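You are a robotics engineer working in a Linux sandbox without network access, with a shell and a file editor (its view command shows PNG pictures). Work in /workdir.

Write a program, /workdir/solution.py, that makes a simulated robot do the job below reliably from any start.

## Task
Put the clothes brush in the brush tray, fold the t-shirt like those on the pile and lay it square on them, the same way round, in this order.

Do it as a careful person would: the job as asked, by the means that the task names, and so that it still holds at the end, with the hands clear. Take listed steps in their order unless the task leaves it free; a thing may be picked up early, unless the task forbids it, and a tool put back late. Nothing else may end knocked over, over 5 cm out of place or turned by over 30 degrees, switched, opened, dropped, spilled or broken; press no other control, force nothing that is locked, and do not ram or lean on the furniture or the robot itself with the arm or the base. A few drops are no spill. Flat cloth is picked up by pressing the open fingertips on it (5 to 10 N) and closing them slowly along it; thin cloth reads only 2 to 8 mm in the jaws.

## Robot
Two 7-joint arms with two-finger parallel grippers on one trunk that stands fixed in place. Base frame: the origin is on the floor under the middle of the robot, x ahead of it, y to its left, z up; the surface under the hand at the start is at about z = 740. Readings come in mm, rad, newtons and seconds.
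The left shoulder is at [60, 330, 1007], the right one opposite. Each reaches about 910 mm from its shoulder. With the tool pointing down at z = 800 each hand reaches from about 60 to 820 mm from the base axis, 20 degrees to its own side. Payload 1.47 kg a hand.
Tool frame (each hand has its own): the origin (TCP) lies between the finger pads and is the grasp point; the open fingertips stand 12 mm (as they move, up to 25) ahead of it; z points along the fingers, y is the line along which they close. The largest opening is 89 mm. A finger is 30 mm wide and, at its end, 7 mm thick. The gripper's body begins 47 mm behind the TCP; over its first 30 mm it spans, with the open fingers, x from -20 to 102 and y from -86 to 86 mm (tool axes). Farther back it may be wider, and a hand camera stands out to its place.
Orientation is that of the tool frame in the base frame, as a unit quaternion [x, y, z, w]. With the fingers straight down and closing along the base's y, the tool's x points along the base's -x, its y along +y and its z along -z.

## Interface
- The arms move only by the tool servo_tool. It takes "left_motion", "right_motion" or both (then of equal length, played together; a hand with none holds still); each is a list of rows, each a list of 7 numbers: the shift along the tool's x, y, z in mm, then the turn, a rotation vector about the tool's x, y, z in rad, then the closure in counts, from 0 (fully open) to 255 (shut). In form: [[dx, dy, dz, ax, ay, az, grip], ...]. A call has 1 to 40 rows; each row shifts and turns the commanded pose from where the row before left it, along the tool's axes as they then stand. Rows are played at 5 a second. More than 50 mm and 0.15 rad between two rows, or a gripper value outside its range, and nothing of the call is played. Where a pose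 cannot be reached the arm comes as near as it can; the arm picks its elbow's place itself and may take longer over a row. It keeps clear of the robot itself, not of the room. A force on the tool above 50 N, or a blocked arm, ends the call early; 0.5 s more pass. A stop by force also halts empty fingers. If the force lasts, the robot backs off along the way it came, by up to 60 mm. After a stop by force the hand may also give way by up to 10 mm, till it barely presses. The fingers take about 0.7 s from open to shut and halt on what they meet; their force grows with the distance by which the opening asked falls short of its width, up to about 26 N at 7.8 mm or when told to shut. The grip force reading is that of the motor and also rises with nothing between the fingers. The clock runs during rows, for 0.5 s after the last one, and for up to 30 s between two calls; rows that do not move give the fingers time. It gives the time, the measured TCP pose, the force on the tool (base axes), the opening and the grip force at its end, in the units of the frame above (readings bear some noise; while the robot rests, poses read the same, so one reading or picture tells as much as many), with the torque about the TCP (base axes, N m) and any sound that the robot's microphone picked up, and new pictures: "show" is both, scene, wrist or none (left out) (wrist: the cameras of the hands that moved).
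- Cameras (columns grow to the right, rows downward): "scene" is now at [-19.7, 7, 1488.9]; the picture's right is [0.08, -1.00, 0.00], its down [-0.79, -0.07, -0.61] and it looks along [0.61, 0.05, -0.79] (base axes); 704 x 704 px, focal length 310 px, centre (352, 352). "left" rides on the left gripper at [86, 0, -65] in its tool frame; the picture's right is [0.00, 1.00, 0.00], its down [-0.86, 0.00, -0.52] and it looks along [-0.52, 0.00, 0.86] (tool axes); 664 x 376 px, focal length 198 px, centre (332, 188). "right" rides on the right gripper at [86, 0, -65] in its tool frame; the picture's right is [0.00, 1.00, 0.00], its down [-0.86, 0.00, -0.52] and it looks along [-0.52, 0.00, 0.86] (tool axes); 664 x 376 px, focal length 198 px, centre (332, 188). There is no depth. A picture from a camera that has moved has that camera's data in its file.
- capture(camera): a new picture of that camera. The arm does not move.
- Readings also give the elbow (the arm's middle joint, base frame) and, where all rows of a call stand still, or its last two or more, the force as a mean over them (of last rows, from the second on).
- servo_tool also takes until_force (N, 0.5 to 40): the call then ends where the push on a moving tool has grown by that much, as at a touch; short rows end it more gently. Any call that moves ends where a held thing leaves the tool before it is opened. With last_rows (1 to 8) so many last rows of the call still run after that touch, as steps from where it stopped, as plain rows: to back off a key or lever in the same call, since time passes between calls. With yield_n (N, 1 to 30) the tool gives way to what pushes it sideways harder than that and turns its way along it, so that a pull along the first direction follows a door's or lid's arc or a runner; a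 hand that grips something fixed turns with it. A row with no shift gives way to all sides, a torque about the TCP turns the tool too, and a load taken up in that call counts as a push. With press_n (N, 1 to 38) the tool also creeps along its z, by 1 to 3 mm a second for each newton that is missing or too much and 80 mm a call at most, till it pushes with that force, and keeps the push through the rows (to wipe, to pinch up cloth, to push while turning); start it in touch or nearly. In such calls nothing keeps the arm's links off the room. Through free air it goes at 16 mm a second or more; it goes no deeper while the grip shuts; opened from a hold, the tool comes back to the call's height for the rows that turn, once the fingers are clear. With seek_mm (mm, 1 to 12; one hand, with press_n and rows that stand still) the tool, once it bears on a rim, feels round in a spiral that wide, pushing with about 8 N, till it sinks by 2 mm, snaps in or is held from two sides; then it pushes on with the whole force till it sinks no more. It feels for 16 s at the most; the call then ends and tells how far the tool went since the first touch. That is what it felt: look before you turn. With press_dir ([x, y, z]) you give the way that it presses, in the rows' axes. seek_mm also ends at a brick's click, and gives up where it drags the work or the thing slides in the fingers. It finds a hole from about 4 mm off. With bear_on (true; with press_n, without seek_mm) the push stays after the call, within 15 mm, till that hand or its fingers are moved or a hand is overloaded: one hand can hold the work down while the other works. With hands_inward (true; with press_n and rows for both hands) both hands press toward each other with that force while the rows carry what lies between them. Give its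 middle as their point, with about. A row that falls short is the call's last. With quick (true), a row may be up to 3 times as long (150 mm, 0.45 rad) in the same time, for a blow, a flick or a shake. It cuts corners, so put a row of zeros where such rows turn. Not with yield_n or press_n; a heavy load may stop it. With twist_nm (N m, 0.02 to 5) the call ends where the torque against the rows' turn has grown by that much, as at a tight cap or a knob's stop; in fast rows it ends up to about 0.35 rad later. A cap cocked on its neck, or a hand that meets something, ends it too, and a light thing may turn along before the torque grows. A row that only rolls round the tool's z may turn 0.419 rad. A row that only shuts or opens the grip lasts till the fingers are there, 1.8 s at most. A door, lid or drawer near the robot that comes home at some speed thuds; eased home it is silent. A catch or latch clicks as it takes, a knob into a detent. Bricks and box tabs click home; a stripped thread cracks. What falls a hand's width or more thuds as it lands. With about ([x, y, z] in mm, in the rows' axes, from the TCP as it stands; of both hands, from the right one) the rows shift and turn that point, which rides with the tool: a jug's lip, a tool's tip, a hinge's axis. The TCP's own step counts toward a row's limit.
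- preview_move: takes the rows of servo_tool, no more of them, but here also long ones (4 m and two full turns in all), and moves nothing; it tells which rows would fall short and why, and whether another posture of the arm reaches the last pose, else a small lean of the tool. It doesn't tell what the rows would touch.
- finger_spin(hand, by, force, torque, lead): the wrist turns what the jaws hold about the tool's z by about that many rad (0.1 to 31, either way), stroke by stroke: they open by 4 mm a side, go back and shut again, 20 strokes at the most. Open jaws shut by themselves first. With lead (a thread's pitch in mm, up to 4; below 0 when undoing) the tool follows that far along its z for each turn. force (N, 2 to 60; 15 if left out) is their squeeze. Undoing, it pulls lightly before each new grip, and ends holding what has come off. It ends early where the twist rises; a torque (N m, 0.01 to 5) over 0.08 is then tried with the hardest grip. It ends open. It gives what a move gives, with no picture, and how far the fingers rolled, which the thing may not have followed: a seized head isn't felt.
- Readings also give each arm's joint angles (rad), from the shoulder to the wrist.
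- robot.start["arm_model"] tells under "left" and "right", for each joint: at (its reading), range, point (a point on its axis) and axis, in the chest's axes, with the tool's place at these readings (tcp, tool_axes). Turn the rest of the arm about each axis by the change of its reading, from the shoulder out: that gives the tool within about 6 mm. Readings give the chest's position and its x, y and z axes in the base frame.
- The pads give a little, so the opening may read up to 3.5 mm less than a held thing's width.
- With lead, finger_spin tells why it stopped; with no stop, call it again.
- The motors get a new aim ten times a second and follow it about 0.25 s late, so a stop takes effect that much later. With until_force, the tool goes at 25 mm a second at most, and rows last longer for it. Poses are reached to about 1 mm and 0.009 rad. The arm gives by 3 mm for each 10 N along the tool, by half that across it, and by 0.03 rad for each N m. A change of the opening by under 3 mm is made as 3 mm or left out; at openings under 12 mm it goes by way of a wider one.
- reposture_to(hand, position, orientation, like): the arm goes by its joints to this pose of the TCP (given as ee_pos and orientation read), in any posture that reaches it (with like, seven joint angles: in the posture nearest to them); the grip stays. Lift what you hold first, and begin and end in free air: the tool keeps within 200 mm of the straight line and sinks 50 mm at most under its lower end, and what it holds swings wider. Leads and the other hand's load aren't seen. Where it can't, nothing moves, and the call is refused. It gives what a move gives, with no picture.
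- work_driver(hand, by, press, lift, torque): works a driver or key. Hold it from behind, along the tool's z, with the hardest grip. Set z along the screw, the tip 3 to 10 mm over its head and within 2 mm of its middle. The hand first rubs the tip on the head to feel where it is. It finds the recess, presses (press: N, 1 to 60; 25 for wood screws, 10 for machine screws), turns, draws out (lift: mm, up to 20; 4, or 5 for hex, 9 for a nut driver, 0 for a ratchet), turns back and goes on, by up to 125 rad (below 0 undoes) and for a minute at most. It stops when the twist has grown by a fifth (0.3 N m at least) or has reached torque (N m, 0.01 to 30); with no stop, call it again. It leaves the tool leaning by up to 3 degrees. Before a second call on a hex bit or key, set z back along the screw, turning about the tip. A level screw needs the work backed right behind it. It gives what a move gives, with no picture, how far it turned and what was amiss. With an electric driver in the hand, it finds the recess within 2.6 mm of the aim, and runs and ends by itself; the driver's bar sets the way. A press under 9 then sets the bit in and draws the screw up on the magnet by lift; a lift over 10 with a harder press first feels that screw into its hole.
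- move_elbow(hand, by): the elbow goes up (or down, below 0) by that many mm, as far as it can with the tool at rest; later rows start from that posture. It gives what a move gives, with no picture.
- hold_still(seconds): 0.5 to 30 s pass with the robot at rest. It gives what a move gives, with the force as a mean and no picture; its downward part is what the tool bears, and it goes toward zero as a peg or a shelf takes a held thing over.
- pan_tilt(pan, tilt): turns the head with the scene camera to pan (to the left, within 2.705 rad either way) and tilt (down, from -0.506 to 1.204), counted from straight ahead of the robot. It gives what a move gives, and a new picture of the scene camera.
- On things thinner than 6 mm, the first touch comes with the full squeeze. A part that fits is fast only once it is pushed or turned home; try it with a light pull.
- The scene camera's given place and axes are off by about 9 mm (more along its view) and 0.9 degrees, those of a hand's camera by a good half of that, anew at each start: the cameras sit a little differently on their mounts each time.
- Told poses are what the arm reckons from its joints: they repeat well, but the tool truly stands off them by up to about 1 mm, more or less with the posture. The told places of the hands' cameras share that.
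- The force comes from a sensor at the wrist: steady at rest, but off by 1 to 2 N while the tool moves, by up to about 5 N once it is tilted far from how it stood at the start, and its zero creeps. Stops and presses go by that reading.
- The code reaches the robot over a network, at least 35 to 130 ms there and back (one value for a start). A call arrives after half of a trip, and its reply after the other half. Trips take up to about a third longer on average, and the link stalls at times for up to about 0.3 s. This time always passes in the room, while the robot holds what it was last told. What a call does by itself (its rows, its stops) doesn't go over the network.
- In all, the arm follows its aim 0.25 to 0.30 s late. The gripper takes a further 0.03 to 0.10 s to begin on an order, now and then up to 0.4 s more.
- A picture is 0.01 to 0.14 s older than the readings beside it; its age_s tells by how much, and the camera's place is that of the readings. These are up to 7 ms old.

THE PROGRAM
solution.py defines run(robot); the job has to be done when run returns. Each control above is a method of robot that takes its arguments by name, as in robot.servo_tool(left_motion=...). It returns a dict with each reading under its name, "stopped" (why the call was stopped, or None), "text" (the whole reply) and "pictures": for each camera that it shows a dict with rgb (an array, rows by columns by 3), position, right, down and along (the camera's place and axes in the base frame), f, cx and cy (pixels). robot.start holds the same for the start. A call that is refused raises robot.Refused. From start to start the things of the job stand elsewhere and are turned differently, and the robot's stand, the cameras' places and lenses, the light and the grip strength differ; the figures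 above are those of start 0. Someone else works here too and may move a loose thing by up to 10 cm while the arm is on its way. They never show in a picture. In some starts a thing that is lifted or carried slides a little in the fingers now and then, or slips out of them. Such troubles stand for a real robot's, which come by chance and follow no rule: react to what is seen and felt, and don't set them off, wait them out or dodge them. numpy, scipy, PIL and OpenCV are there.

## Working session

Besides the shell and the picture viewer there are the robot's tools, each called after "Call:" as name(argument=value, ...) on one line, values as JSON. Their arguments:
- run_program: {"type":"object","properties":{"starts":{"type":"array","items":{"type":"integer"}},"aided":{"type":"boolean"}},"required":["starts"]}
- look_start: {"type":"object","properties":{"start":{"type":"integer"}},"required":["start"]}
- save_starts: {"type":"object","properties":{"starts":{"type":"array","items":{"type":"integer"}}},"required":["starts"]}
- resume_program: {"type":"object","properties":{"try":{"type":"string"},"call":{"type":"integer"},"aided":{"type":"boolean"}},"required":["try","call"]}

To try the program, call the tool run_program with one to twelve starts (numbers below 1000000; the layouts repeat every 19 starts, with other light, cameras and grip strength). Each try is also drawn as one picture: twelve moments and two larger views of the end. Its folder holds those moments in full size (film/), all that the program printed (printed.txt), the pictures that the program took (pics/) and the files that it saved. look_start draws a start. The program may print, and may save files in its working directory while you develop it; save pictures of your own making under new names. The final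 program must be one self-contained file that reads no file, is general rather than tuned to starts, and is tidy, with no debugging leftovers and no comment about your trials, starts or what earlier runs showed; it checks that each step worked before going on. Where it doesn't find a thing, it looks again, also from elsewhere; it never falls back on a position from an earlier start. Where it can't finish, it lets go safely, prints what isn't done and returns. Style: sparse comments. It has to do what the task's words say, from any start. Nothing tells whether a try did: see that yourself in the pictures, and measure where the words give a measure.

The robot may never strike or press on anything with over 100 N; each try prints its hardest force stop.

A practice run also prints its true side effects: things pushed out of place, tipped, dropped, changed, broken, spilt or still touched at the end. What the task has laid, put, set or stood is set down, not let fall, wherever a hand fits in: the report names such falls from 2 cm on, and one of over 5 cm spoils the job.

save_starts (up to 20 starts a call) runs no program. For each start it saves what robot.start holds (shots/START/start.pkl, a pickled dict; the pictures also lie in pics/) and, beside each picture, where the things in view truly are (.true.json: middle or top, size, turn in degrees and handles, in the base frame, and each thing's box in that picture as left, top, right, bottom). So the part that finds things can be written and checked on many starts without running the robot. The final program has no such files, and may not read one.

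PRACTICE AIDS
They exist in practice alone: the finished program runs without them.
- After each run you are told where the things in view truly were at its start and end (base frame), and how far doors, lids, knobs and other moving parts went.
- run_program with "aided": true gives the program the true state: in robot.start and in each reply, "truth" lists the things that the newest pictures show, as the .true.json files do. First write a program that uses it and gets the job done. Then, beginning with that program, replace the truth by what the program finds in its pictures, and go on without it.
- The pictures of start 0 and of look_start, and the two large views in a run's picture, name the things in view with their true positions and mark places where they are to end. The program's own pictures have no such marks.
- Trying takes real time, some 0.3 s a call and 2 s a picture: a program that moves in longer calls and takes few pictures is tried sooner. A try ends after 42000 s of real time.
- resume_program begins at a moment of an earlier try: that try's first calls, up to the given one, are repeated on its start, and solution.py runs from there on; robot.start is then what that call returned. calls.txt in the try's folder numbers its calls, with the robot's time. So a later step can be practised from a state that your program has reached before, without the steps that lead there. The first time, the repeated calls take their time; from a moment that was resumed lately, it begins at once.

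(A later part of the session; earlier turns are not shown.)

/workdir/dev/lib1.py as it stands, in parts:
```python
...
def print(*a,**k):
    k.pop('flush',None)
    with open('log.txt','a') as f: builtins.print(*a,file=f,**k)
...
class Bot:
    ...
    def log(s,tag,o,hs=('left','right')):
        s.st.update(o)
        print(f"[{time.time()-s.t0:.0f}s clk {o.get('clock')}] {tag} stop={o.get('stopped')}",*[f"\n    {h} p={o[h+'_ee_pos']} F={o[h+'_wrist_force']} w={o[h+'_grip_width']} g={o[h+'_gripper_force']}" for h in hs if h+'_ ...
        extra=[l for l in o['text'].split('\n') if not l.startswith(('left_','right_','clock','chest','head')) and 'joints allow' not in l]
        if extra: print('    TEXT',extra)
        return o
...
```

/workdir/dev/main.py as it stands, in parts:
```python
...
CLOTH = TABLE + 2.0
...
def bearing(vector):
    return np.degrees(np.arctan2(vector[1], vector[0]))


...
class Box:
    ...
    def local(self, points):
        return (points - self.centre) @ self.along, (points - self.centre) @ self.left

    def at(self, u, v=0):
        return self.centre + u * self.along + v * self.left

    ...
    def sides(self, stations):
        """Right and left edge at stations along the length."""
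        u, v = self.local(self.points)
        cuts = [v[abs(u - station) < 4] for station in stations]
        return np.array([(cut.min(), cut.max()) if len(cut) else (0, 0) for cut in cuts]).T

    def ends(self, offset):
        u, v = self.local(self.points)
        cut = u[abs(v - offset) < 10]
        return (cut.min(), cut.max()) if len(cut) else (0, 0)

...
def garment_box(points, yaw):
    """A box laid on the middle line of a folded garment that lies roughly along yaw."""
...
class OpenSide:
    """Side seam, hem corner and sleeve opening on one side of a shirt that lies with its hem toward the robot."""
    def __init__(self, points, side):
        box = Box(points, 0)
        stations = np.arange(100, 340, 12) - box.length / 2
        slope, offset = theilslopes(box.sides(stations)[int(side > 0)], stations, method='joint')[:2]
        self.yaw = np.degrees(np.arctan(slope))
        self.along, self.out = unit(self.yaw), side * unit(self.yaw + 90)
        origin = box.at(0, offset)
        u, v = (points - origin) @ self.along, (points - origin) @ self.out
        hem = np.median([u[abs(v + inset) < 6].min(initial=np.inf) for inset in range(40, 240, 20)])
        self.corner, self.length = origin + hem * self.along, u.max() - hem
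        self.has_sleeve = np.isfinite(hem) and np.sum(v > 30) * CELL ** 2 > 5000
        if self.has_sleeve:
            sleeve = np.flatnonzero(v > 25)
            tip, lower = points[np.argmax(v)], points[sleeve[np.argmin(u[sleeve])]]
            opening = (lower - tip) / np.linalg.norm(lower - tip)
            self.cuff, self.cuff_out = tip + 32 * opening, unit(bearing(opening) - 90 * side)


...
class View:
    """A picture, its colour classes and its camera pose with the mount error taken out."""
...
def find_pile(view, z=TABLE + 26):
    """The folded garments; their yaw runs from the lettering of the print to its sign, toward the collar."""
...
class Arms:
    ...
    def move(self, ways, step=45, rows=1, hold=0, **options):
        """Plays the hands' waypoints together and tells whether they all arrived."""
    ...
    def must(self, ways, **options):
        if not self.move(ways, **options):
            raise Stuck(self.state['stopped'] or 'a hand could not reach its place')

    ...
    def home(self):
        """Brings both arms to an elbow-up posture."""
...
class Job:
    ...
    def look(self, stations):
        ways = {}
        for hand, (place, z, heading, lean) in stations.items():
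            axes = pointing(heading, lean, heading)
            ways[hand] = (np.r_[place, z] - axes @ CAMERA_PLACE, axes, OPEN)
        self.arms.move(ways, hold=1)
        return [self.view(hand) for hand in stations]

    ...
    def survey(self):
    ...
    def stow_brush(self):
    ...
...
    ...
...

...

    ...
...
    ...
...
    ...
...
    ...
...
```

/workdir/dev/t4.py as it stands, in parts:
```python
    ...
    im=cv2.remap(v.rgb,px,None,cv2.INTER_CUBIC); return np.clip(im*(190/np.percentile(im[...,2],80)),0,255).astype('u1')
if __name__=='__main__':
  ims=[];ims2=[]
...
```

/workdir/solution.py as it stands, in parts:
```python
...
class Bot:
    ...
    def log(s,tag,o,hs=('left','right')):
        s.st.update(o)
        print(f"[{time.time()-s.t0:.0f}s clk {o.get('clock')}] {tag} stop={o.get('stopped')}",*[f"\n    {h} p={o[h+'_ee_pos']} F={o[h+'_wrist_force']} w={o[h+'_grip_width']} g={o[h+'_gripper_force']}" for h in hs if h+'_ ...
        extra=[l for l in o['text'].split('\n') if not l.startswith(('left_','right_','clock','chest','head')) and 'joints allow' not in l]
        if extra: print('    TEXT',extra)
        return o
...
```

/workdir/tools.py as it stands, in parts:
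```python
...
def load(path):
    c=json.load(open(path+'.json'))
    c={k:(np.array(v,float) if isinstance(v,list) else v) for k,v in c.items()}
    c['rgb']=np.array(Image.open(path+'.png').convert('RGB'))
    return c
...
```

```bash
        return 20 + view.shows(view.yellow, place[2] - 6, line[:, :2]).sum() - length / 2

    def carry_brush(self, hand, point, axes, clearance):
        """Keeps the brush low, so that a slip is only a short drop."""
        z = BRUSH_GRIP + clearance
        self.arms.move({hand: [([*self.arms.place(hand)[:2], z],), ([*point, z], axes)]}, step=25, hold=1)
        return self.arms.width(hand) > 20 and np.linalg.norm(self.arms.place(hand)[:2] - point) < 6

    def set_brush_down(self, hand):
        if self.arms.width(hand) > 20:
            self.arms.move({hand: ([*self.arms.place(hand)[:2], BRUSH_GRIP - 8],)}, step=4, until_force=3)

    def hand_brush_over(self, hand, clearance=24):
        """Sets the brush down where both hands reach it."""
        self.carry_brush(hand, HANDOVER, pointing(), clearance)
        self.set_brush_down(hand)

    def put_in_tray(self, tray, trusted):
        """Tells False if the tray was no longer in its place."""
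        heading = wrap(tray.yaw, -90, 180)
        axes = pointing(heading, *reach_lean('right', tray.centre))
        if self.carry_brush('right', tray.centre + 18 * unit(heading), axes, 44):
            if not (trusted or tray_below(self.view('right'), tray, heading)):
                self.hand_brush_over('right', 44)
                return False
            offset = np.clip(self.brush_offset('right'), -30, 30)
            self.carry_brush('right', tray.centre - offset * unit(heading), axes, 44)
        self.set_brush_down('right')
        return True

    # ---- measuring cloth

    def measure_pile(self):
        for offset in (0, 40, -40):
            rough = self.search(find_pile, 'pile')
            self.arms.park()
            scene = self.view('scene')
            above, = self.look({'right': (rough.centre + [0, offset - 20], 1180, -90, 15)})
            pile = find_pile(above)
            if pile:
                other = scene if find_pile(scene) else self.look({'right': (pile.centre + [0, 120], 1180, -90, 25)})[0]
                if find_pile(other):
                    self.pile_top = print_height([above, other])
                    self.pile = find_pile(above, self.pile_top - 13) or pile
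                    if abs(self.pile.yaw) > 25:
                        raise Stuck('the pile lies a way round that the arms cannot match')
                    return
        raise Stuck('the pile could not be measured')

    def shirt_in(self, view, z):
        found = parts(view.shows(view.blue, z) & ~self.pile.covers(GRID, 15), 50000)
        return GRID[found[0]] if found else None

    def shirt(self, z=CLOTH):
        def finder(view):
            points = self.shirt_in(view, z)
            return None if points is None else Box(points)
        return self.search(finder, 'shirt').points

    # ---- handling cloth

    def pinch(self, spots, opening, depth, z, force=6, level=False):
        """Takes cloth edges (place, outward, axes), the inner finger pressing on the cloth and staying put.

        Gives the points that are held, or None if an edge is no longer where it was.
        """
        arms, held = self.arms, {}

        def stand(hand, offset, height):
            edge, outward, axes = spots[hand]
            return tcp_for([*edge + outward * (offset + opening / 2 - depth), z + height], axes, opening), axes, opening

        for attempt in range(3):
            hands = [hand for hand in spots if hand not in held]
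            for hand in hands:
                arms.must({hand: stand(hand, 0, 45)}, hold=1)
            offsets = [edge_offset(self.view(hand), *spots[hand][:2], z + 2) for hand in hands]
            if None in offsets:
                break
            offsets = dict(zip(hands, np.full(len(hands), np.mean(offsets)) if level else offsets))
            arms.must({hand: [stand(hand, offsets[hand], 30), stand(hand, offsets[hand], -0.5)] for hand in hands}, step=15)
            arms.move({hand: (arms.place(hand) - np.r_[spots[hand][1], 0] * (opening / 2 - 3), None, SHUT)
                       for hand in hands}, rows=6, hold=3, press_n=force + 1.5 * attempt)
            for hand in hands:
                if arms.holds(hand):
                    held[hand] = spots[hand][0] + spots[hand][1] * (offsets[hand] - depth)
                else:
                    arms.move({hand: (arms.place(hand) + [0, 0, 30], None, opening)})
            if len(held) == len(spots):
                return held
        if held:
            self.release({hand: spots[hand][1] for hand in held})
        return None

    def carry(self, ways, **options):
        self.arms.must(ways, **options)
        if not all(self.arms.holds(hand) for hand in ways):
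            raise Stuck('the shirt slipped out of the fingers')

    def release(self, outward, opening=45, sweep=35, dip=2):
        """Opens, strokes the pinched edge flat with the inner finger and lifts off."""
        arms, ways = self.arms, {}
        for hand, direction in outward.items():
            place, out = arms.place(hand), np.r_[direction, 0]
            ways[hand] = [(place + out * (opening / 2 - 4) - [0, 0, dip], None, opening),
                          (place + out * (opening / 2 + sweep),)]
        arms.move(ways, rows=3)
        for hand in outward:
            if not arms.shift([hand], [0, 0, 70]):
                arms.shift([hand], np.r_[-30 * outward[hand], 60])

    # ---- folding

    def fold_sides(self):
        points = self.shirt()
        right, left = OpenSide(points, -1), OpenSide(points, 1)
        if not (right.has_sleeve and left.has_sleeve and abs(right.yaw) < 20):
            raise Stuck('the shirt does not lie flat with its hem toward the robot')
        half = (right.corner - left.corner) @ right.out / 2
        # The first fold also draws the shirt toward the middle, where both hands reach its other side.
        middle = (right.corner[1] + left.corner[1]) / 2
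        drift = min(0, max(20, self.pile.points[:, 1].max() + 178) - middle)
        for side in (-1, 1):
            for _ in range(3):
                marks = OpenSide(points, side)
                if not marks.has_sleeve:
                    break
                self.fold_side(marks, side, half, drift if side < 0 else 0)
                points = self.shirt()
            if OpenSide(points, side).has_sleeve:
                raise Stuck('a side of the shirt could not be folded in')

    def fold_side(self, marks, side, half, drift):
        arms = self.arms
        far, near = ('left', 'right') if side > 0 else ('right', 'left')
        slant = wrap(bearing(marks.cuff_out) - bearing(marks.out))
        arms.must({far: ([450, 330 * side, 950], pointing()), near: ([400, -250 * side, 950], pointing())})
        held = self.pinch({far: (marks.cuff, marks.cuff_out, pointing(marks.yaw + slant, 12, marks.yaw + slant)),
                           near: (marks.corner + 35 * marks.along, marks.out, pointing(marks.yaw))}, 60, 32, CLOTH)
        if not held:
            return
        # The fold tapers toward the hem, so that the lower half will hide behind the upper one.
        at_shoulder = self.pile.width / 2 + 8
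        start = marks.corner + marks.out * (at_shoulder - 16 - half)
        out = unit(bearing(marks.out) + side * np.degrees(16 / marks.length))
        drag, angles = np.array([0, drift]), np.linspace(0, np.pi, 11)[1:]
        if drift < -5:
            self.carry({hand: [(tcp_for([*held[hand] + 5 * out, CLOTH + 50], arms.axes(hand)),),
                               (tcp_for([*held[hand] + drag - 20 * out, CLOTH + 70], arms.axes(hand)),)]
                        for hand in held}, step=30)
            angles = angles[3:]
        ways = {hand: [] for hand in held}
        for angle in angles:
            sin, cos, done = np.sin(angle), np.cos(angle), angle / np.pi
            for hand in held:
                radius = (held[hand] - start) @ out
                z = CLOTH + 0.9 * (radius + 7) * (0.55 * sin + 0.45 * (1 - abs(cos))) + 14 * done
                axes = pointing(marks.yaw)
                if hand == far:
                    heading = marks.yaw + slant * cos
                    axes = pointing(heading, 12 + 15 * sin + 18 * done * (side < 0), heading)
                    z += 2 * done * (side > 0)
                ways[hand].append((tcp_for([*held[hand] + drag - out * radius * (1 - cos), z], axes), axes))
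        self.carry(ways)
        self.release({far: marks.cuff_out - 2 * (marks.cuff_out @ out) * out, near: -out})
        arms.move({near: (arms.place(near) + [30, -250 * side, 30],), far: (arms.place(far) + [-60, 40 * side, 60],)})

    def fold_hem(self):
        for _ in range(3):
            strip = garment_box(self.shirt(CLOTH + 3), 0)
            if strip.length < 1.5 * self.pile.length:
                break
            if abs(strip.width - self.pile.width) > 60:
                raise Stuck('the shirt is not folded to the width of the pile')
            self.bring_hem_up(strip)
        package = garment_box(self.shirt(CLOTH + 8), 0)
        if abs(package.length - self.pile.length) > 60:
            raise Stuck('the shirt is not folded to the length of the pile')
        return package

    def bring_hem_up(self, strip):
        arms, depth = self.arms, 32
        hem, neck = strip.ends(0)
        right, left = strip.sides([hem + 40, hem + 60]).mean(1)
        offsets = {'left': left - 20, 'right': right + 20}
        arms.must({hand: ([330, strip.centre[1] + 200 * side, 950], pointing(80 * side)) for hand, side in SIDE.items()})
        held = self.pinch({hand: (strip.at(hem, offsets[hand]), -strip.along, pointing(strip.yaw + 90 * side))
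                           for hand, side in SIDE.items()}, 55, depth, CLOTH + 3, level=True)
        if not held:
            return
        # Lifting the hem draws the collar end within reach.
        self.carry({hand: (tcp_for([*held[hand] + 10 * strip.along + 2 * side * strip.left, CLOTH + 320], arms.axes(hand)),)
                    for hand, side in SIDE.items()}, step=35, hold=1)
        gap = np.clip(2 * self.pile.length - (neck - hem), 15, 80)
        end = self.collar_end(strip, hem) - strip.along * (gap + depth)
        radius = (neck - hem - gap) / 2 - depth
        ways = {hand: [] for hand in SIDE}
        for angle in np.linspace(np.pi / 2, np.pi, 6):
            z = CLOTH + 0.95 * radius * (0.45 * np.sin(angle) + 0.55 * (1 + np.cos(angle))) + 22 * angle / np.pi
            for hand, side in SIDE.items():
                point = end - strip.along * radius * (1 + np.cos(angle)) + strip.left * side * ((left - right) / 2 - 18)
                ways[hand].append((tcp_for([*point, z], arms.axes(hand)),))
        self.carry(ways, step=40)
        self.release({hand: strip.along for hand in SIDE})

    def collar_end(self, strip, hem):
        """The middle of the neckline, seen while the hem is held up."""
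        u, v = strip.local(GRID)
        beyond = (u > hem + 300) & (abs(v) < strip.width / 2 + 30)
        for camera in ('left', 'right', 'scene'):
            view = self.view(camera)
            found = parts(view.shows(view.blue, CLOTH + 3) & beyond, 15000)
            if found:
                end = Box(GRID[found[0]], strip.yaw)
                right, left = end.sides(end.length / 2 - np.array([60, 75, 90])).mean(1)
                if abs(left - right - strip.width) < 40:
                    return end.at(end.ends((left + right) / 2)[1], (left + right) / 2)
        raise Stuck('the collar was not seen')

    # ---- onto the pile

    def turn_package(self, package):
        """Slides the folded shirt round under the fingertips, so that its fold faces away from the robot."""
        arms, opening, angle = self.arms, 60, 150 - package.yaw
        goal = np.array([440, max(80, self.pile.points[:, 1].max() + 260)])
        spots = {'left': (75, 45, -90), 'right': (-135, -45, -70)}
        lean = reach_lean('left', package.at(75, 45))[0]

        def stand(hand, done, z):
            u, v, heading = spots[hand]
            yaw = package.yaw + angle * done
            point = package.centre + (goal - package.centre) * min(1, 2.5 * done) + u * unit(yaw) + v * unit(yaw + 90)
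            axes = pointing(yaw + heading, lean * max(0, 1 - 3 * done) * (hand == 'left'))
            return tcp_for([*point, z + abs(axes[2, 1]) * opening / 2], axes, opening), axes, opening

        arms.must({hand: stand(hand, 0, TABLE + 70) for hand in SIDE})
        arms.must({hand: stand(hand, 0, TABLE + 10) for hand in SIDE}, step=18)
        arms.move({hand: (None,) for hand in SIDE}, rows=3, press_n=4)
        z = {hand: arms.place(hand)[2] - stand(hand, 0, 0)[0][2] for hand in SIDE}
        arms.move({hand: [stand(hand, done, z[hand]) for done in np.linspace(0, 1, 24)[1:]] for hand in SIDE}, press_n=4)
        arms.shift(SIDE, [0, 0, 90])

    def measure_package(self):
        package = garment_box(self.shirt(CLOTH + 12), 150)
        above, = self.look({'right': (package.at(-70), 1150, package.yaw - 180, 15)})
        points = self.shirt_in(above, CLOTH + 12)
        package = package if points is None else garment_box(points, package.yaw)
        if abs(package.yaw - 150) > 25 or abs(package.length - self.pile.length) > 60:
            raise Stuck('the folded shirt did not turn as one piece')
        return package

    def take_package(self):
        for _ in range(3):
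            package = self.measure_package()
            outward, half = package.yaw - 180, package.width / 2 - 28
            fold = np.mean([package.ends(side * half)[0] for side in (1, -1)])
            self.arms.must({'left': ([*package.at(fold, -half - 70), 900], pointing(outward - 80)),
                            'right': ([*package.at(fold, half + 50), 900], pointing(outward - 80))})
            held = self.pinch({hand: (package.at(fold, -side * half), -package.along, across_edge(outward))
                               for hand, side in SIDE.items()}, 55, 31, CLOTH + 6, force=7, level=True)
            if held:
                return package, (held['left'] + held['right']) / 2, half
        raise Stuck('the folded shirt could not be picked up')

    def lay_on_pile(self, package, grip, half):
        """Hangs the shirt by its fold, lands the collar on the pile's and lays the rest toward the robot, front up."""
        pile, outward = self.pile, package.yaw - 180
        hang = package.length - 5
        high, low = self.pile_top + hang + 5, self.pile_top + 24
        landing, last = pile.at(package.length / 2 - 18), pile.at(13 - package.length / 2)
        stretch = np.clip((from_shoulder('left', landing + half * pile.left)[0] - 620) / 180, 0.3, 1)

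        def ways(stations):
            result = {hand: [] for hand in SIDE}
            for point, z, yaw, far, near in stations:
                axes = {'left': across_edge(yaw, 50 * stretch * far - 10 * near, -25 * stretch * far),
                        'right': across_edge(yaw, 25 * stretch * far - 20 * near)}
                for hand, side in SIDE.items():
                    tip = np.r_[point + side * half * unit(yaw + 90), z]
                    result[hand].append((tip + [0, 0, 10] - 15 * axes[hand][:, 2], axes[hand]))
            return result

        raised = grip + package.along * hang / 2
        self.carry(ways([(grip + package.along * hang / 4, CLOTH + 0.45 * hang, outward, 0, 0),
                         (raised, CLOTH + 0.9 * hang, outward, 0, 0), (raised, high, outward, 0, 0)]), step=35)
        self.carry(ways([(raised + (landing - raised) * f, high, outward + (pile.yaw - outward) * min(1, 1.25 * f), f, 0)
                         for f in np.linspace(0, 1, 17)[1:]]), hold=3)
        self.carry(ways([(last + (landing - last) * f, low + (high - low) * f ** 1.15, pile.yaw, f, 1 - f)
                         for f in np.linspace(1, 0, 15)[1:]]))
        self.release({hand: -pile.along for hand in SIDE}, opening=30, sweep=18, dip=0)
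        self.arms.move({'left': (self.arms.place('left') + [120, 150, 100],),
                        'right': (self.arms.place('right') + [120, 0, 100],)})
        self.arms.move({'left': ([400, 330, 1000], pointing()), 'right': ([420, -400, 1000], pointing(-60))})

    def check_pile(self):
        self.arms.home()
        above, = self.look({'right': (self.pile.centre + [0, -20], 1180, -90, 15)})
        laid = find_pile(above, self.pile_top + 14)
        self.arms.park()
        if not laid or abs(wrap(laid.yaw - self.pile.yaw)) > 8:
            raise Stuck('the shirt does not lie square on the pile with its front up')
        u, v = self.pile.local(laid.points)
        beyond = np.r_[np.array([u.max(), -u.min()]) - self.pile.length / 2,
                       np.array([v.max(), -v.min()]) - self.pile.width / 2]
        print('Edges beyond those of the pile (collar, fold, left, right): %.0f, %.0f, %.0f, %.0f mm' % tuple(beyond))
        if np.abs(beyond).max() > 25:
            raise Stuck('the shirt lies off the edges of the pile')

    def fold_shirt(self):
        self.measure_pile()
        self.fold_sides()
        self.turn_package(self.fold_hem())

    def stack_shirt(self):
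        self.measure_pile()
        self.arms.home()
        self.lay_on_pile(*self.take_package())
        self.check_pile()


def run(robot):
    job = Job(robot)
    steps = [('find the things', job.survey), ('put the brush in the tray', job.stow_brush),
             ('fold the shirt', job.fold_shirt), ('lay the shirt on the pile', job.stack_shirt)]
    for k, (_, step) in enumerate(steps):
        try:
            step()
        except (Stuck, robot.Refused) as trouble:
            print(f'Stopped: {trouble}. Not done: {", ".join(name for name, _ in steps[k:])}.')
            job.arms.let_go()
            return
    print('Done: the brush is in the tray and the folded shirt lies on the pile.')
EOF
cat > dev/t5.py <<'EOF'
import sys,glob,json,time,pickle,ast,os
sys.path.insert(0,'/workdir'); sys.path.insert(0,'/workdir/dev')
from tools import load,save
from main import *
np.set_printoptions(precision=1,suppress=True,linewidth=200)
class J(Job):
    def __init__(s,M): s.mounts=M
MM={}
for d in sorted(glob.glob('/workdir/runs/009_start*')):
    S=int(d.split('start')[-1]); M={k:np.zeros(6) for k in MOUNT_SPREAD}; j=J(M)
    V=lambda n:View(n.split('_')[-1],load(f'{d}/pics/{n}'),M)
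    t=time.time(); ok=calibrate([V(n) for n in('000_left','000_right','000_scene','004_left','004_right','005_left','005_right','008_scene')],M); t=time.time()-t
    MM[S]=M
    T=json.load(open(f'/workdir/shots/{S}/pics/000_scene.true.json'))['things']; P=max([t for t in T if t['name'].startswith('folded')],key=lambda t:t['centre'][2]); yc=[t for t in T if t['name']=='blue t-shirt'][0]['centre'][1]
    sc,ab=V('008_scene'),V('005_right'); p0,p1=find_pile(sc),find_pile(ab)
    print(S,ok,'%.1fs'%t,*['pile d=%s a=%.1f %.0fx%.0f'%(p.centre-P['centre'][:2],p.yaw-P['yaw']-90,p.length,p.width) if p else None for p in(p0,p1)],print_height([ab,sc]) if p1 and p0 else '')
    j.pile=p1 or p0; pts=j.shirt_in(sc,CLOTH)
    for s in(-1,1):
        m=OpenSide(pts,s); print('     ',s,'yaw %.1f'%m.yaw,m.corner-[198,yc],'len %.0f'%m.length,m.cuff-[198,yc],'%.0f'%bearing(m.cuff_out))
pickle.dump(MM,open('/workdir/dev/m009.pkl','wb'))
EOF
cd dev; python t5.py
```

```text
0 True 0.9s pile d=[-8.5  2. ] a=-1.7 371x299 None 
      -1 yaw 0.0 [   0. -248.] len 700 [ 503.1 -360.6] -123
      1 yaw 0.0 [  0. 246.] len 700 [505.1 356.7] 123
1 True 0.8s pile d=[-9.2  2.3] a=-1.9 371x299 pile d=[-4.3  0.6] a=0.1 364x287 771.0
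      -1 yaw 0.0 [   0. -246.] len 698 [ 497.1 -356.7] -123
      1 yaw 0.0 [ -2. 248.] len 700 [499.4 360.2] 124
12 True 0.8s pile d=[-11.4   1.3] a=-1.7 372x295 pile d=[-3.2  2.4] a=0.4 359x285 771.0
      -1 yaw 0.0 [  -2. -246.] len 700 [ 495.1 -356.7] -123
      1 yaw 0.0 [ -2. 248.] len 700 [499.6 358. ] 124
14 True 0.8s pile d=[-10.7   0.9] a=-2.2 370x293 pile d=[-7.8  2.3] a=-0.3 364x285 772.0
      -1 yaw 0.0 [   0. -246.] len 698 [ 499.1 -356.7] -123
      1 yaw 0.0 [  0. 248.] len 698 [501.6 357.9] 125
18 True 1.0s pile d=[-9.4  1.2] a=-1.5 372x300 pile d=[-3.6 -0.7] a=0.4 360x286 771.0
      -1 yaw 0.0 [   0. -246.] len 700 [ 499.  -358.8] -122
      1 yaw 0.0 [  0. 248.] len 700 [499.4 358.2] 124
2 True 0.8s pile d=[-10.3   2.2] a=-1.8 370x296 pile d=[-4.4  1. ] a=-0.1 358x285 771.0
      -1 yaw 0.0 [   0. -246.] len 696 [ 498.8 -357.2] -122
      1 yaw 0.0 [  0. 246.] len 696 [497.5 356.1] 124
3 True 0.8s pile d=[-8.7  1. ] a=-1.6 371x293 pile d=[-1.9  1.9] a=0.6 360x285 771.0
      -1 yaw 0.0 [   0. -248.] len 700 [ 500.9 -359. ] -122
      1 yaw 0.0 [  1. 246.] len 699 [503.3 358.3] 123
4 True 0.9s pile d=[-10.8   1.3] a=-1.8 370x301 None 
      -1 yaw 0.0 [  -2. -248.] len 698 [ 503.1 -360.6] -123
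      1 yaw 0.0 [ -2. 246.] len 698 [499.2 358.4] 123
5 True 0.9s pile d=[-11.5   0.7] a=-1.9 371x295 pile d=[-5.6  1.4] a=-0.1 363x287 772.0
      -1 yaw 0.0 [  -2. -246.] len 698 [ 499.4 -358.2] -124
      1 yaw 0.0 [ -2. 248.] len 698 [499.7 359.8] 125
6 True 0.8s pile d=[-9.8  0.4] a=-1.4 372x297 pile d=[-1.6 -0.5] a=0.5 364x288 771.0
      -1 yaw 0.5 [   0.1 -249. ] len 699 [ 506.8 -361.1] -122
      1 yaw 0.0 [  0. 246.] len 698 [495.6 355.9] 125
7 True 0.9s pile d=[-8.6  2.8] a=-1.6 370x299 None 
      -1 yaw 0.0 [   0. -246.] len 698 [ 500.9 -359. ] -122
      1 yaw 0.0 [  0. 246.] len 698 [497.1 358.7] 123
9 True 0.8s pile d=[-7.8  0.3] a=-1.5 373x297 pile d=[-2.3 -0.1] a=0.4 361x286 771.0
      -1 yaw 0.0 [   0. -248.] len 700 [ 496.9 -359. ] -122
      1 yaw 0.0 [ -2. 246.] len 702 [499.6 357.9] 125
```

```bash
cd /workdir/dev; python - <<'EOF'
s=open('main.py').read()
s=s.replace("""            tip, lower = points[np.argmax(v)], points[sleeve[np.argmin(u[sleeve])]]
""","""            tip, lower = points[np.argmax(v + 0.3 * u)], points[sleeve[np.argmin((u - 0.3 * v)[sleeve])]]
""")
s=s.replace("self.pile_top - 13","self.pile_top - 5").replace("self.pile_top + hang + 5, self.pile_top + 24","self.pile_top + hang + 13, self.pile_top + 32").replace("self.pile_top + 14","self.pile_top + 24")
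open('main.py','w').write(s)
EOF
cat > t6.py <<'EOF'
import sys,glob,json,time,pickle,ast,os
sys.path.insert(0,'/workdir'); sys.path.insert(0,'/workdir/dev')
from tools import load,save
from main import *
np.set_printoptions(precision=0,suppress=True,linewidth=200)
class J(Job):
    def __init__(s,M): s.mounts=M
MM=pickle.load(open('/workdir/dev/m009.pkl','rb'))
for S in (0,4,3,7,2,1,14,18):
    d=f'/workdir/runs/009_start{S}'; M=MM[S]; j=J(M)
    T=[ast.literal_eval(l.strip()[6:]) for l in open(d+'/log.txt') if "TRUTH {'name'" in l]
    F={c:[f[:-4] for f in sorted(glob.glob(d+f'/pics/*{c}.png'))] for c in('scene','left','right')}
    V=lambda c,k:View(c,load(F[c][k]),M)
    sc=V('scene',1); j.pile=find_pile(V('right',2)) or find_pile(sc)
    m=OpenSide(j.shirt_in(sc,CLOTH),-1); print(S,m.cuff-m.corner,'%.0f'%bearing(m.cuff_out))
    pts=j.shirt_in(V('scene',3),CLOTH); m=OpenSide(pts,1); print('   half',OpenSide(pts,-1).has_sleeve,'yaw %.1f'%m.yaw,m.corner,T[0]['own_corners'][1],m.cuff-m.corner,'%.0f'%bearing(m.cuff_out))
    pts=j.shirt_in(V('scene',4),CLOTH+3); b=garment_box(pts,0); hem,neck=b.ends(0)
    print('   strip',OpenSide(pts,1).has_sleeve,OpenSide(pts,-1).has_sleeve,'yaw %.1f %.0fx%.0f'%(b.yaw,b.length,b.width),b.at(hem),b.at(neck),T[1]['neck'],'%.0f'%(neck-hem),b.sides([hem+40,hem+340,hem+620]).tolist().__repr__()[:0],b.sides([hem+50,hem+340,hem+620]).ravel())
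    if S in(14,18): continue
    j.view=lambda c:V('left',4)
    print('   collar',j.collar_end(b,hem),T[3]['neck'],end=' ')
    j.view=lambda c:V('scene',5)
    try: print(j.collar_end(b,hem))
    except Stuck: print('-')
    b=garment_box(j.shirt_in(V('scene',6),CLOTH+8),0); print('   pack',b.centre,'yaw %.1f %.0fx%.0f'%(b.yaw,b.length,b.width),T[4]['corners'],T[4]['neck'])
    for v in(V('scene',7),V('right',4)):
        b=garment_box(j.shirt_in(v,CLOTH+12),150); print('   turned',b.centre,'yaw %.1f %.0fx%.0f'%(b.yaw,b.length,b.width),np.array([b.ends(k)[0] for k in(-115,115)]),b.local(np.array(T[5]['neck'][:2]))[1].round())
    p=find_pile(V('right',-1),795); print('   final',p and (p.centre,'yaw %.1f %.0fx%.0f'%(p.yaw,p.length,p.width)))
EOF
python t6.py
```

```text
0 [ 503. -113.] -123
   half False yaw 0.0 [198. 276.] [197.0, 278.0, 742.0] [502. 110.] 120
   strip False False yaw -0.3 696x300 [194.  34.] [868.  30.] [871.0, 29.0, 742.0] 674  [-134. -140. -150.  134.  140.  146.]
   collar [694.  30.] [698.0, 34.0, 742.0] -
   pack [528.  34.] yaw -0.3 367x294 [[525.0, -129.0, 760.0], [668.0, 106.0, 749.0], [401.0, 290.0, 746.0], [238.0, 41.0, 748.0]] [306.0, 173.0, 742.0]
   turned [444.  83.] yaw 148.9 379x298 [-188. -185.] 7.0
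   turned [449.  82.] yaw 147.5 364x292 [-173. -178.] 9.0
   final (array([ 369., -427.]), 'yaw -0.9 375x315')
4 [ 505. -113.] -123
   half False yaw 0.0 [192. 278.] [194.0, 280.0, 742.0] [505. 111.] 121
   strip False False yaw -0.2 697x300 [190.  34.] [866.  31.] [870.0, 34.0, 742.0] 676  [-135. -143. -148.  137.  141.  146.]
   collar [692.  29.] [697.0, 35.0, 742.0] [692.  45.]
   pack [524.  30.] yaw 0.3 366x297 [[523.0, -137.0, 759.0], [671.0, 106.0, 762.0], [405.0, 286.0, 744.0], [239.0, 43.0, 753.0]] [308.0, 171.0, 742.0]
   turned [442.  81.] yaw 147.7 382x301 [-189. -188.] -2.0
   turned [451.  78.] yaw 146.3 366x297 [-177. -181.] 1.0
   final (array([ 369., -425.]), 'yaw -3.5 382x312')
3 [ 507. -112.] -121
   half False yaw 0.8 [187. 304.] [189.0, 306.0, 741.0] [508. 118.] 121
   strip False False yaw -0.2 698x290 [190.  63.] [864.  60.] [868.0, 69.0, 742.0] 674  [-137. -142. -145.  135.  140.  141.]
   collar [690.  54.] [696.0, 66.0, 742.0] -
   pack [525.  59.] yaw 0.3 364x295 [[512.0, -128.0, 762.0], [670.0, 99.0, 759.0], [407.0, 284.0, 746.0], [242.0, 63.0, 744.0]] [309.0, 170.0, 742.0]
   turned [447.  83.] yaw 146.5 378x291 [-185. -182.] 2.0
   turned [452.  79.] yaw 145.9 363x291 [-174. -176.] 3.0
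   final (array([ 398., -277.]), 'yaw -0.4 363x298')
7 [ 501. -113.] -122
   half False yaw 0.0 [192. 280.] [191.0, 281.0, 742.0] [505. 114.] 121
   strip False False yaw -0.4 695x294 [190.  36.] [864.  32.] [868.0, 41.0, 742.0] 674  [-136. -142. -146.  136.  142.  144.]
   collar [692.  31.] [696.0, 42.0, 742.0] -
   pack [526.  36.] yaw 0.0 362x296 [[522.0, -135.0, 757.0], [670.0, 106.0, 765.0], [405.0, 285.0, 744.0], [241.0, 53.0, 750.0]] [308.0, 170.0, 742.0]
   turned [446.  84.] yaw 146.6 377x298 [-185. -187.] 14.0
   turned [450.  82.] yaw 146.3 363x296 [-174. -180.] 14.0
   final (array([ 387., -429.]), 'yaw -0.9 381x340')
2 [ 504. -112.] -121
   half False yaw 0.0 [188. 276.] [189.0, 275.0, 741.0] [506. 114.] 121
   strip False False yaw -3.3 691x296 [188.  41.] [850.   2.] [855.0, 3.0, 742.0] 663  [-140. -137. -149.  131.  143.  136.]
   collar [727.   8.] [732.0, 20.0, 742.0] [726.  10.]
   pack [560.  17.] yaw -2.0 364x291 [[512.0, -134.0, 747.0], [667.0, 106.0, 747.0], [403.0, 283.0, 744.0], [237.0, 50.0, 747.0]] [306.0, 168.0, 742.0]
   turned [444.  81.] yaw 145.8 376x293 [-182. -187.] 6.0
   turned [450.  78.] yaw 145.0 361x289 [-172. -176.] 7.0
   final (array([ 378., -337.]), 'yaw 0.1 358x294')
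1 [ 507. -112.] -121
   half False yaw 0.0 [192. 274.] [192.0, 273.0, 742.0] [499. 113.] 123
   strip False False yaw -6.4 689x300 [189.  47.] [844. -27.] [845.0, -32.0, 742.0] 659  [-146. -132. -150.  125.  145.  133.]
   collar [727. -10.] [732.0, 1.0, 742.0] [729.  -9.]
   pack [560.   5.] yaw -3.3 366x292 [[522.0, -131.0, 759.0], [666.0, 100.0, 759.0], [403.0, 286.0, 744.0], [239.0, 51.0, 745.0]] [307.0, 170.0, 742.0]
   turned [445.  85.] yaw 147.2 376x295 [-183. -187.] 27.0
   turned [451.  82.] yaw 146.2 362x290 [-172. -180.] 28.0
   final (array([ 368., -372.]), 'yaw -0.7 380x299')
14 [ 507. -111.] -121
   half False yaw 0.0 [191. 306.] [190.0, 305.0, 742.0] [500. 115.] 122
   strip False False yaw -0.3 699x292 [190.  62.] [864.  58.] [868.0, 65.0, 742.0] 674  [-136. -140. -144.  136.  140.  142.]
18 [ 503. -113.] -122
   half False yaw 0.0 [193. 272.] [191.0, 272.0, 742.0] [502. 113.] 121
   strip False False yaw -0.7 698x289 [190.  31.] [864.  23.] [868.0, 28.0, 742.0] 674  [-135. -139. -143.  135.  139.  141.]
```

```bash
cd /workdir/dev; python - <<'EOF'
s=open('main.py').read()
s=s.replace("gap = np.clip(2 * self.pile.length - (neck - hem), 15, 80)","gap = np.clip(2 * (self.pile.length - 9) - (neck - hem), 15, 80)")
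open('main.py','w').write(s)
EOF
cat > proxy.py <<'EOF'
import time,sys,traceback
import numpy as np
STARTS= {309.9: 0, 287.7: 1, 346.1: 2, 361.0: 3, 336.2: 4, 341.5: 5, 295.0: 6, 361.1: 7, 315.6: 8, 358.1: 9, 346.9: 10, 343.0: 11, 302.1: 12, 309.7: 13, 279.0: 14, 301.6: 15, 338.1: 16, 316.1: 17, 365.5: 18}
def log(*a):
    with open('log.txt','a') as f: print(*a,file=f)
class Proxy:
    def __init__(s,r): s.r=r; s.start=r.start; s.Refused=r.Refused; s.n=0; s.t0=time.time()
    def __getattr__(s,name):
        def call(**k):
            s.n+=1; fr=sys._getframe(1); st=[]
            while fr and len(st)<6:
                if fr.f_code.co_name not in('move','must','run','<module>','<dictcomp>','<listcomp>','carry','shift'): st.append(fr.f_code.co_name)
                fr=fr.f_back
            try: o=getattr(s.r,name)(**k)
            except s.Refused as e: log(s.n,name,'REFUSED',e); raise
            hs=[h for h in('left','right') if h+'_motion' in k or k.get('hand')==h]
            log(f"#{s.n} [{time.time()-s.t0:.0f}s clk {o.get('clock')}] {name} {k.get('camera','')} {'<'.join(st[:3])}",*[f"\n    {h} p={o[h+'_ee_pos']} F={o[h+'_wrist_force']} w={o[h+'_grip_width']} q={np.round(o[h+'_joint angles'],2).tolist()} el={np.round(o[h+'_elbow']).tolist()}" for h in hs])
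            extra=[l for l in o['text'].split('\n') if not l.startswith(('left_','right_','clock','chest','head','stops so far')) and 'joints allow' not in l]
            if extra and name!='capture': log('    TEXT',extra)
            for t in o.get('truth',[]):
                if k.get('camera')=='scene' and ('shirt' in t['name']): log('    TRUTH',{a:b for a,b in t.items() if a!='box'})
            return o
        return call
def build(subs=()):
    src=SRC
    for a,b in subs:
        assert a in src,a
        src=src.replace(a,b)
    G={'__name__':'job','log':log}; exec(src,G); return G
EOF
cat > mk.py <<'EOF'
import sys
src=open('/workdir/dev/main.py').read(); assert "'''" not in src
open('/workdir/solution.py','w').write("SRC=r'''"+src+"'''\n"+open('/workdir/dev/proxy.py').read()+open('/workdir/dev/'+sys.argv[1]).read())
EOF
cat > d1.py <<'EOF'
L="50 * stretch * far - 10 * near, -25 * stretch * far"; R="25 * stretch * far - 20 * near"
A=[];B=[(L,"50 * stretch * far - 20 * near, -25 * stretch * far - 12 * near")];C=[(L,"50 * stretch * far - 20 * near, -25 * stretch * far + 12 * near")]
VAR={0:A,1:A,2:A,3:A,4:B,6:B,5:B,14:B,7:C,10:C,8:C,18:A}
def run(robot):
    S=STARTS[round(robot.start['pictures']['scene']['f'],1)]; G=build(VAR[S]); Job=G['Job']
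    class Dry(Job):
        def measure_package(s):
            c=np.array([450,max(80,s.pile.points[:,1].max()+260)]); b=G['Box'](np.array([[0,0],[360,278.]]),0); b.yaw=146.5; b.along,b.left=G['unit'](146.5),G['unit'](236.5); b.centre=c; b.ends=lambda v:(-178,160)
            s.shirt(); s.look({'right': (b.at(-70), 1150, b.yaw - 180, 15)}); return b
        def pinch(s,spots,opening,depth,z,**k):
            for h,(e,o,R) in spots.items(): s.arms.must({h:(G['tcp_for']([*e-o*depth,z+25],R),R,0)})
            return {h:e-o*depth for h,(e,o,R) in spots.items()}
        def carry(s,ways,**k): s.arms.move(ways,**k)
    j=Dry(Proxy(robot)); j.survey(); j.stow_brush(); j.measure_pile(); log('PILE',j.pile.centre,j.pile.yaw,j.pile.length,j.pile.width,j.pile_top)
    j.arms.home(); j.lay_on_pile(*j.take_package()); j.check_pile()
EOF
python mk.py d1.py
```

```text
(no output)
```

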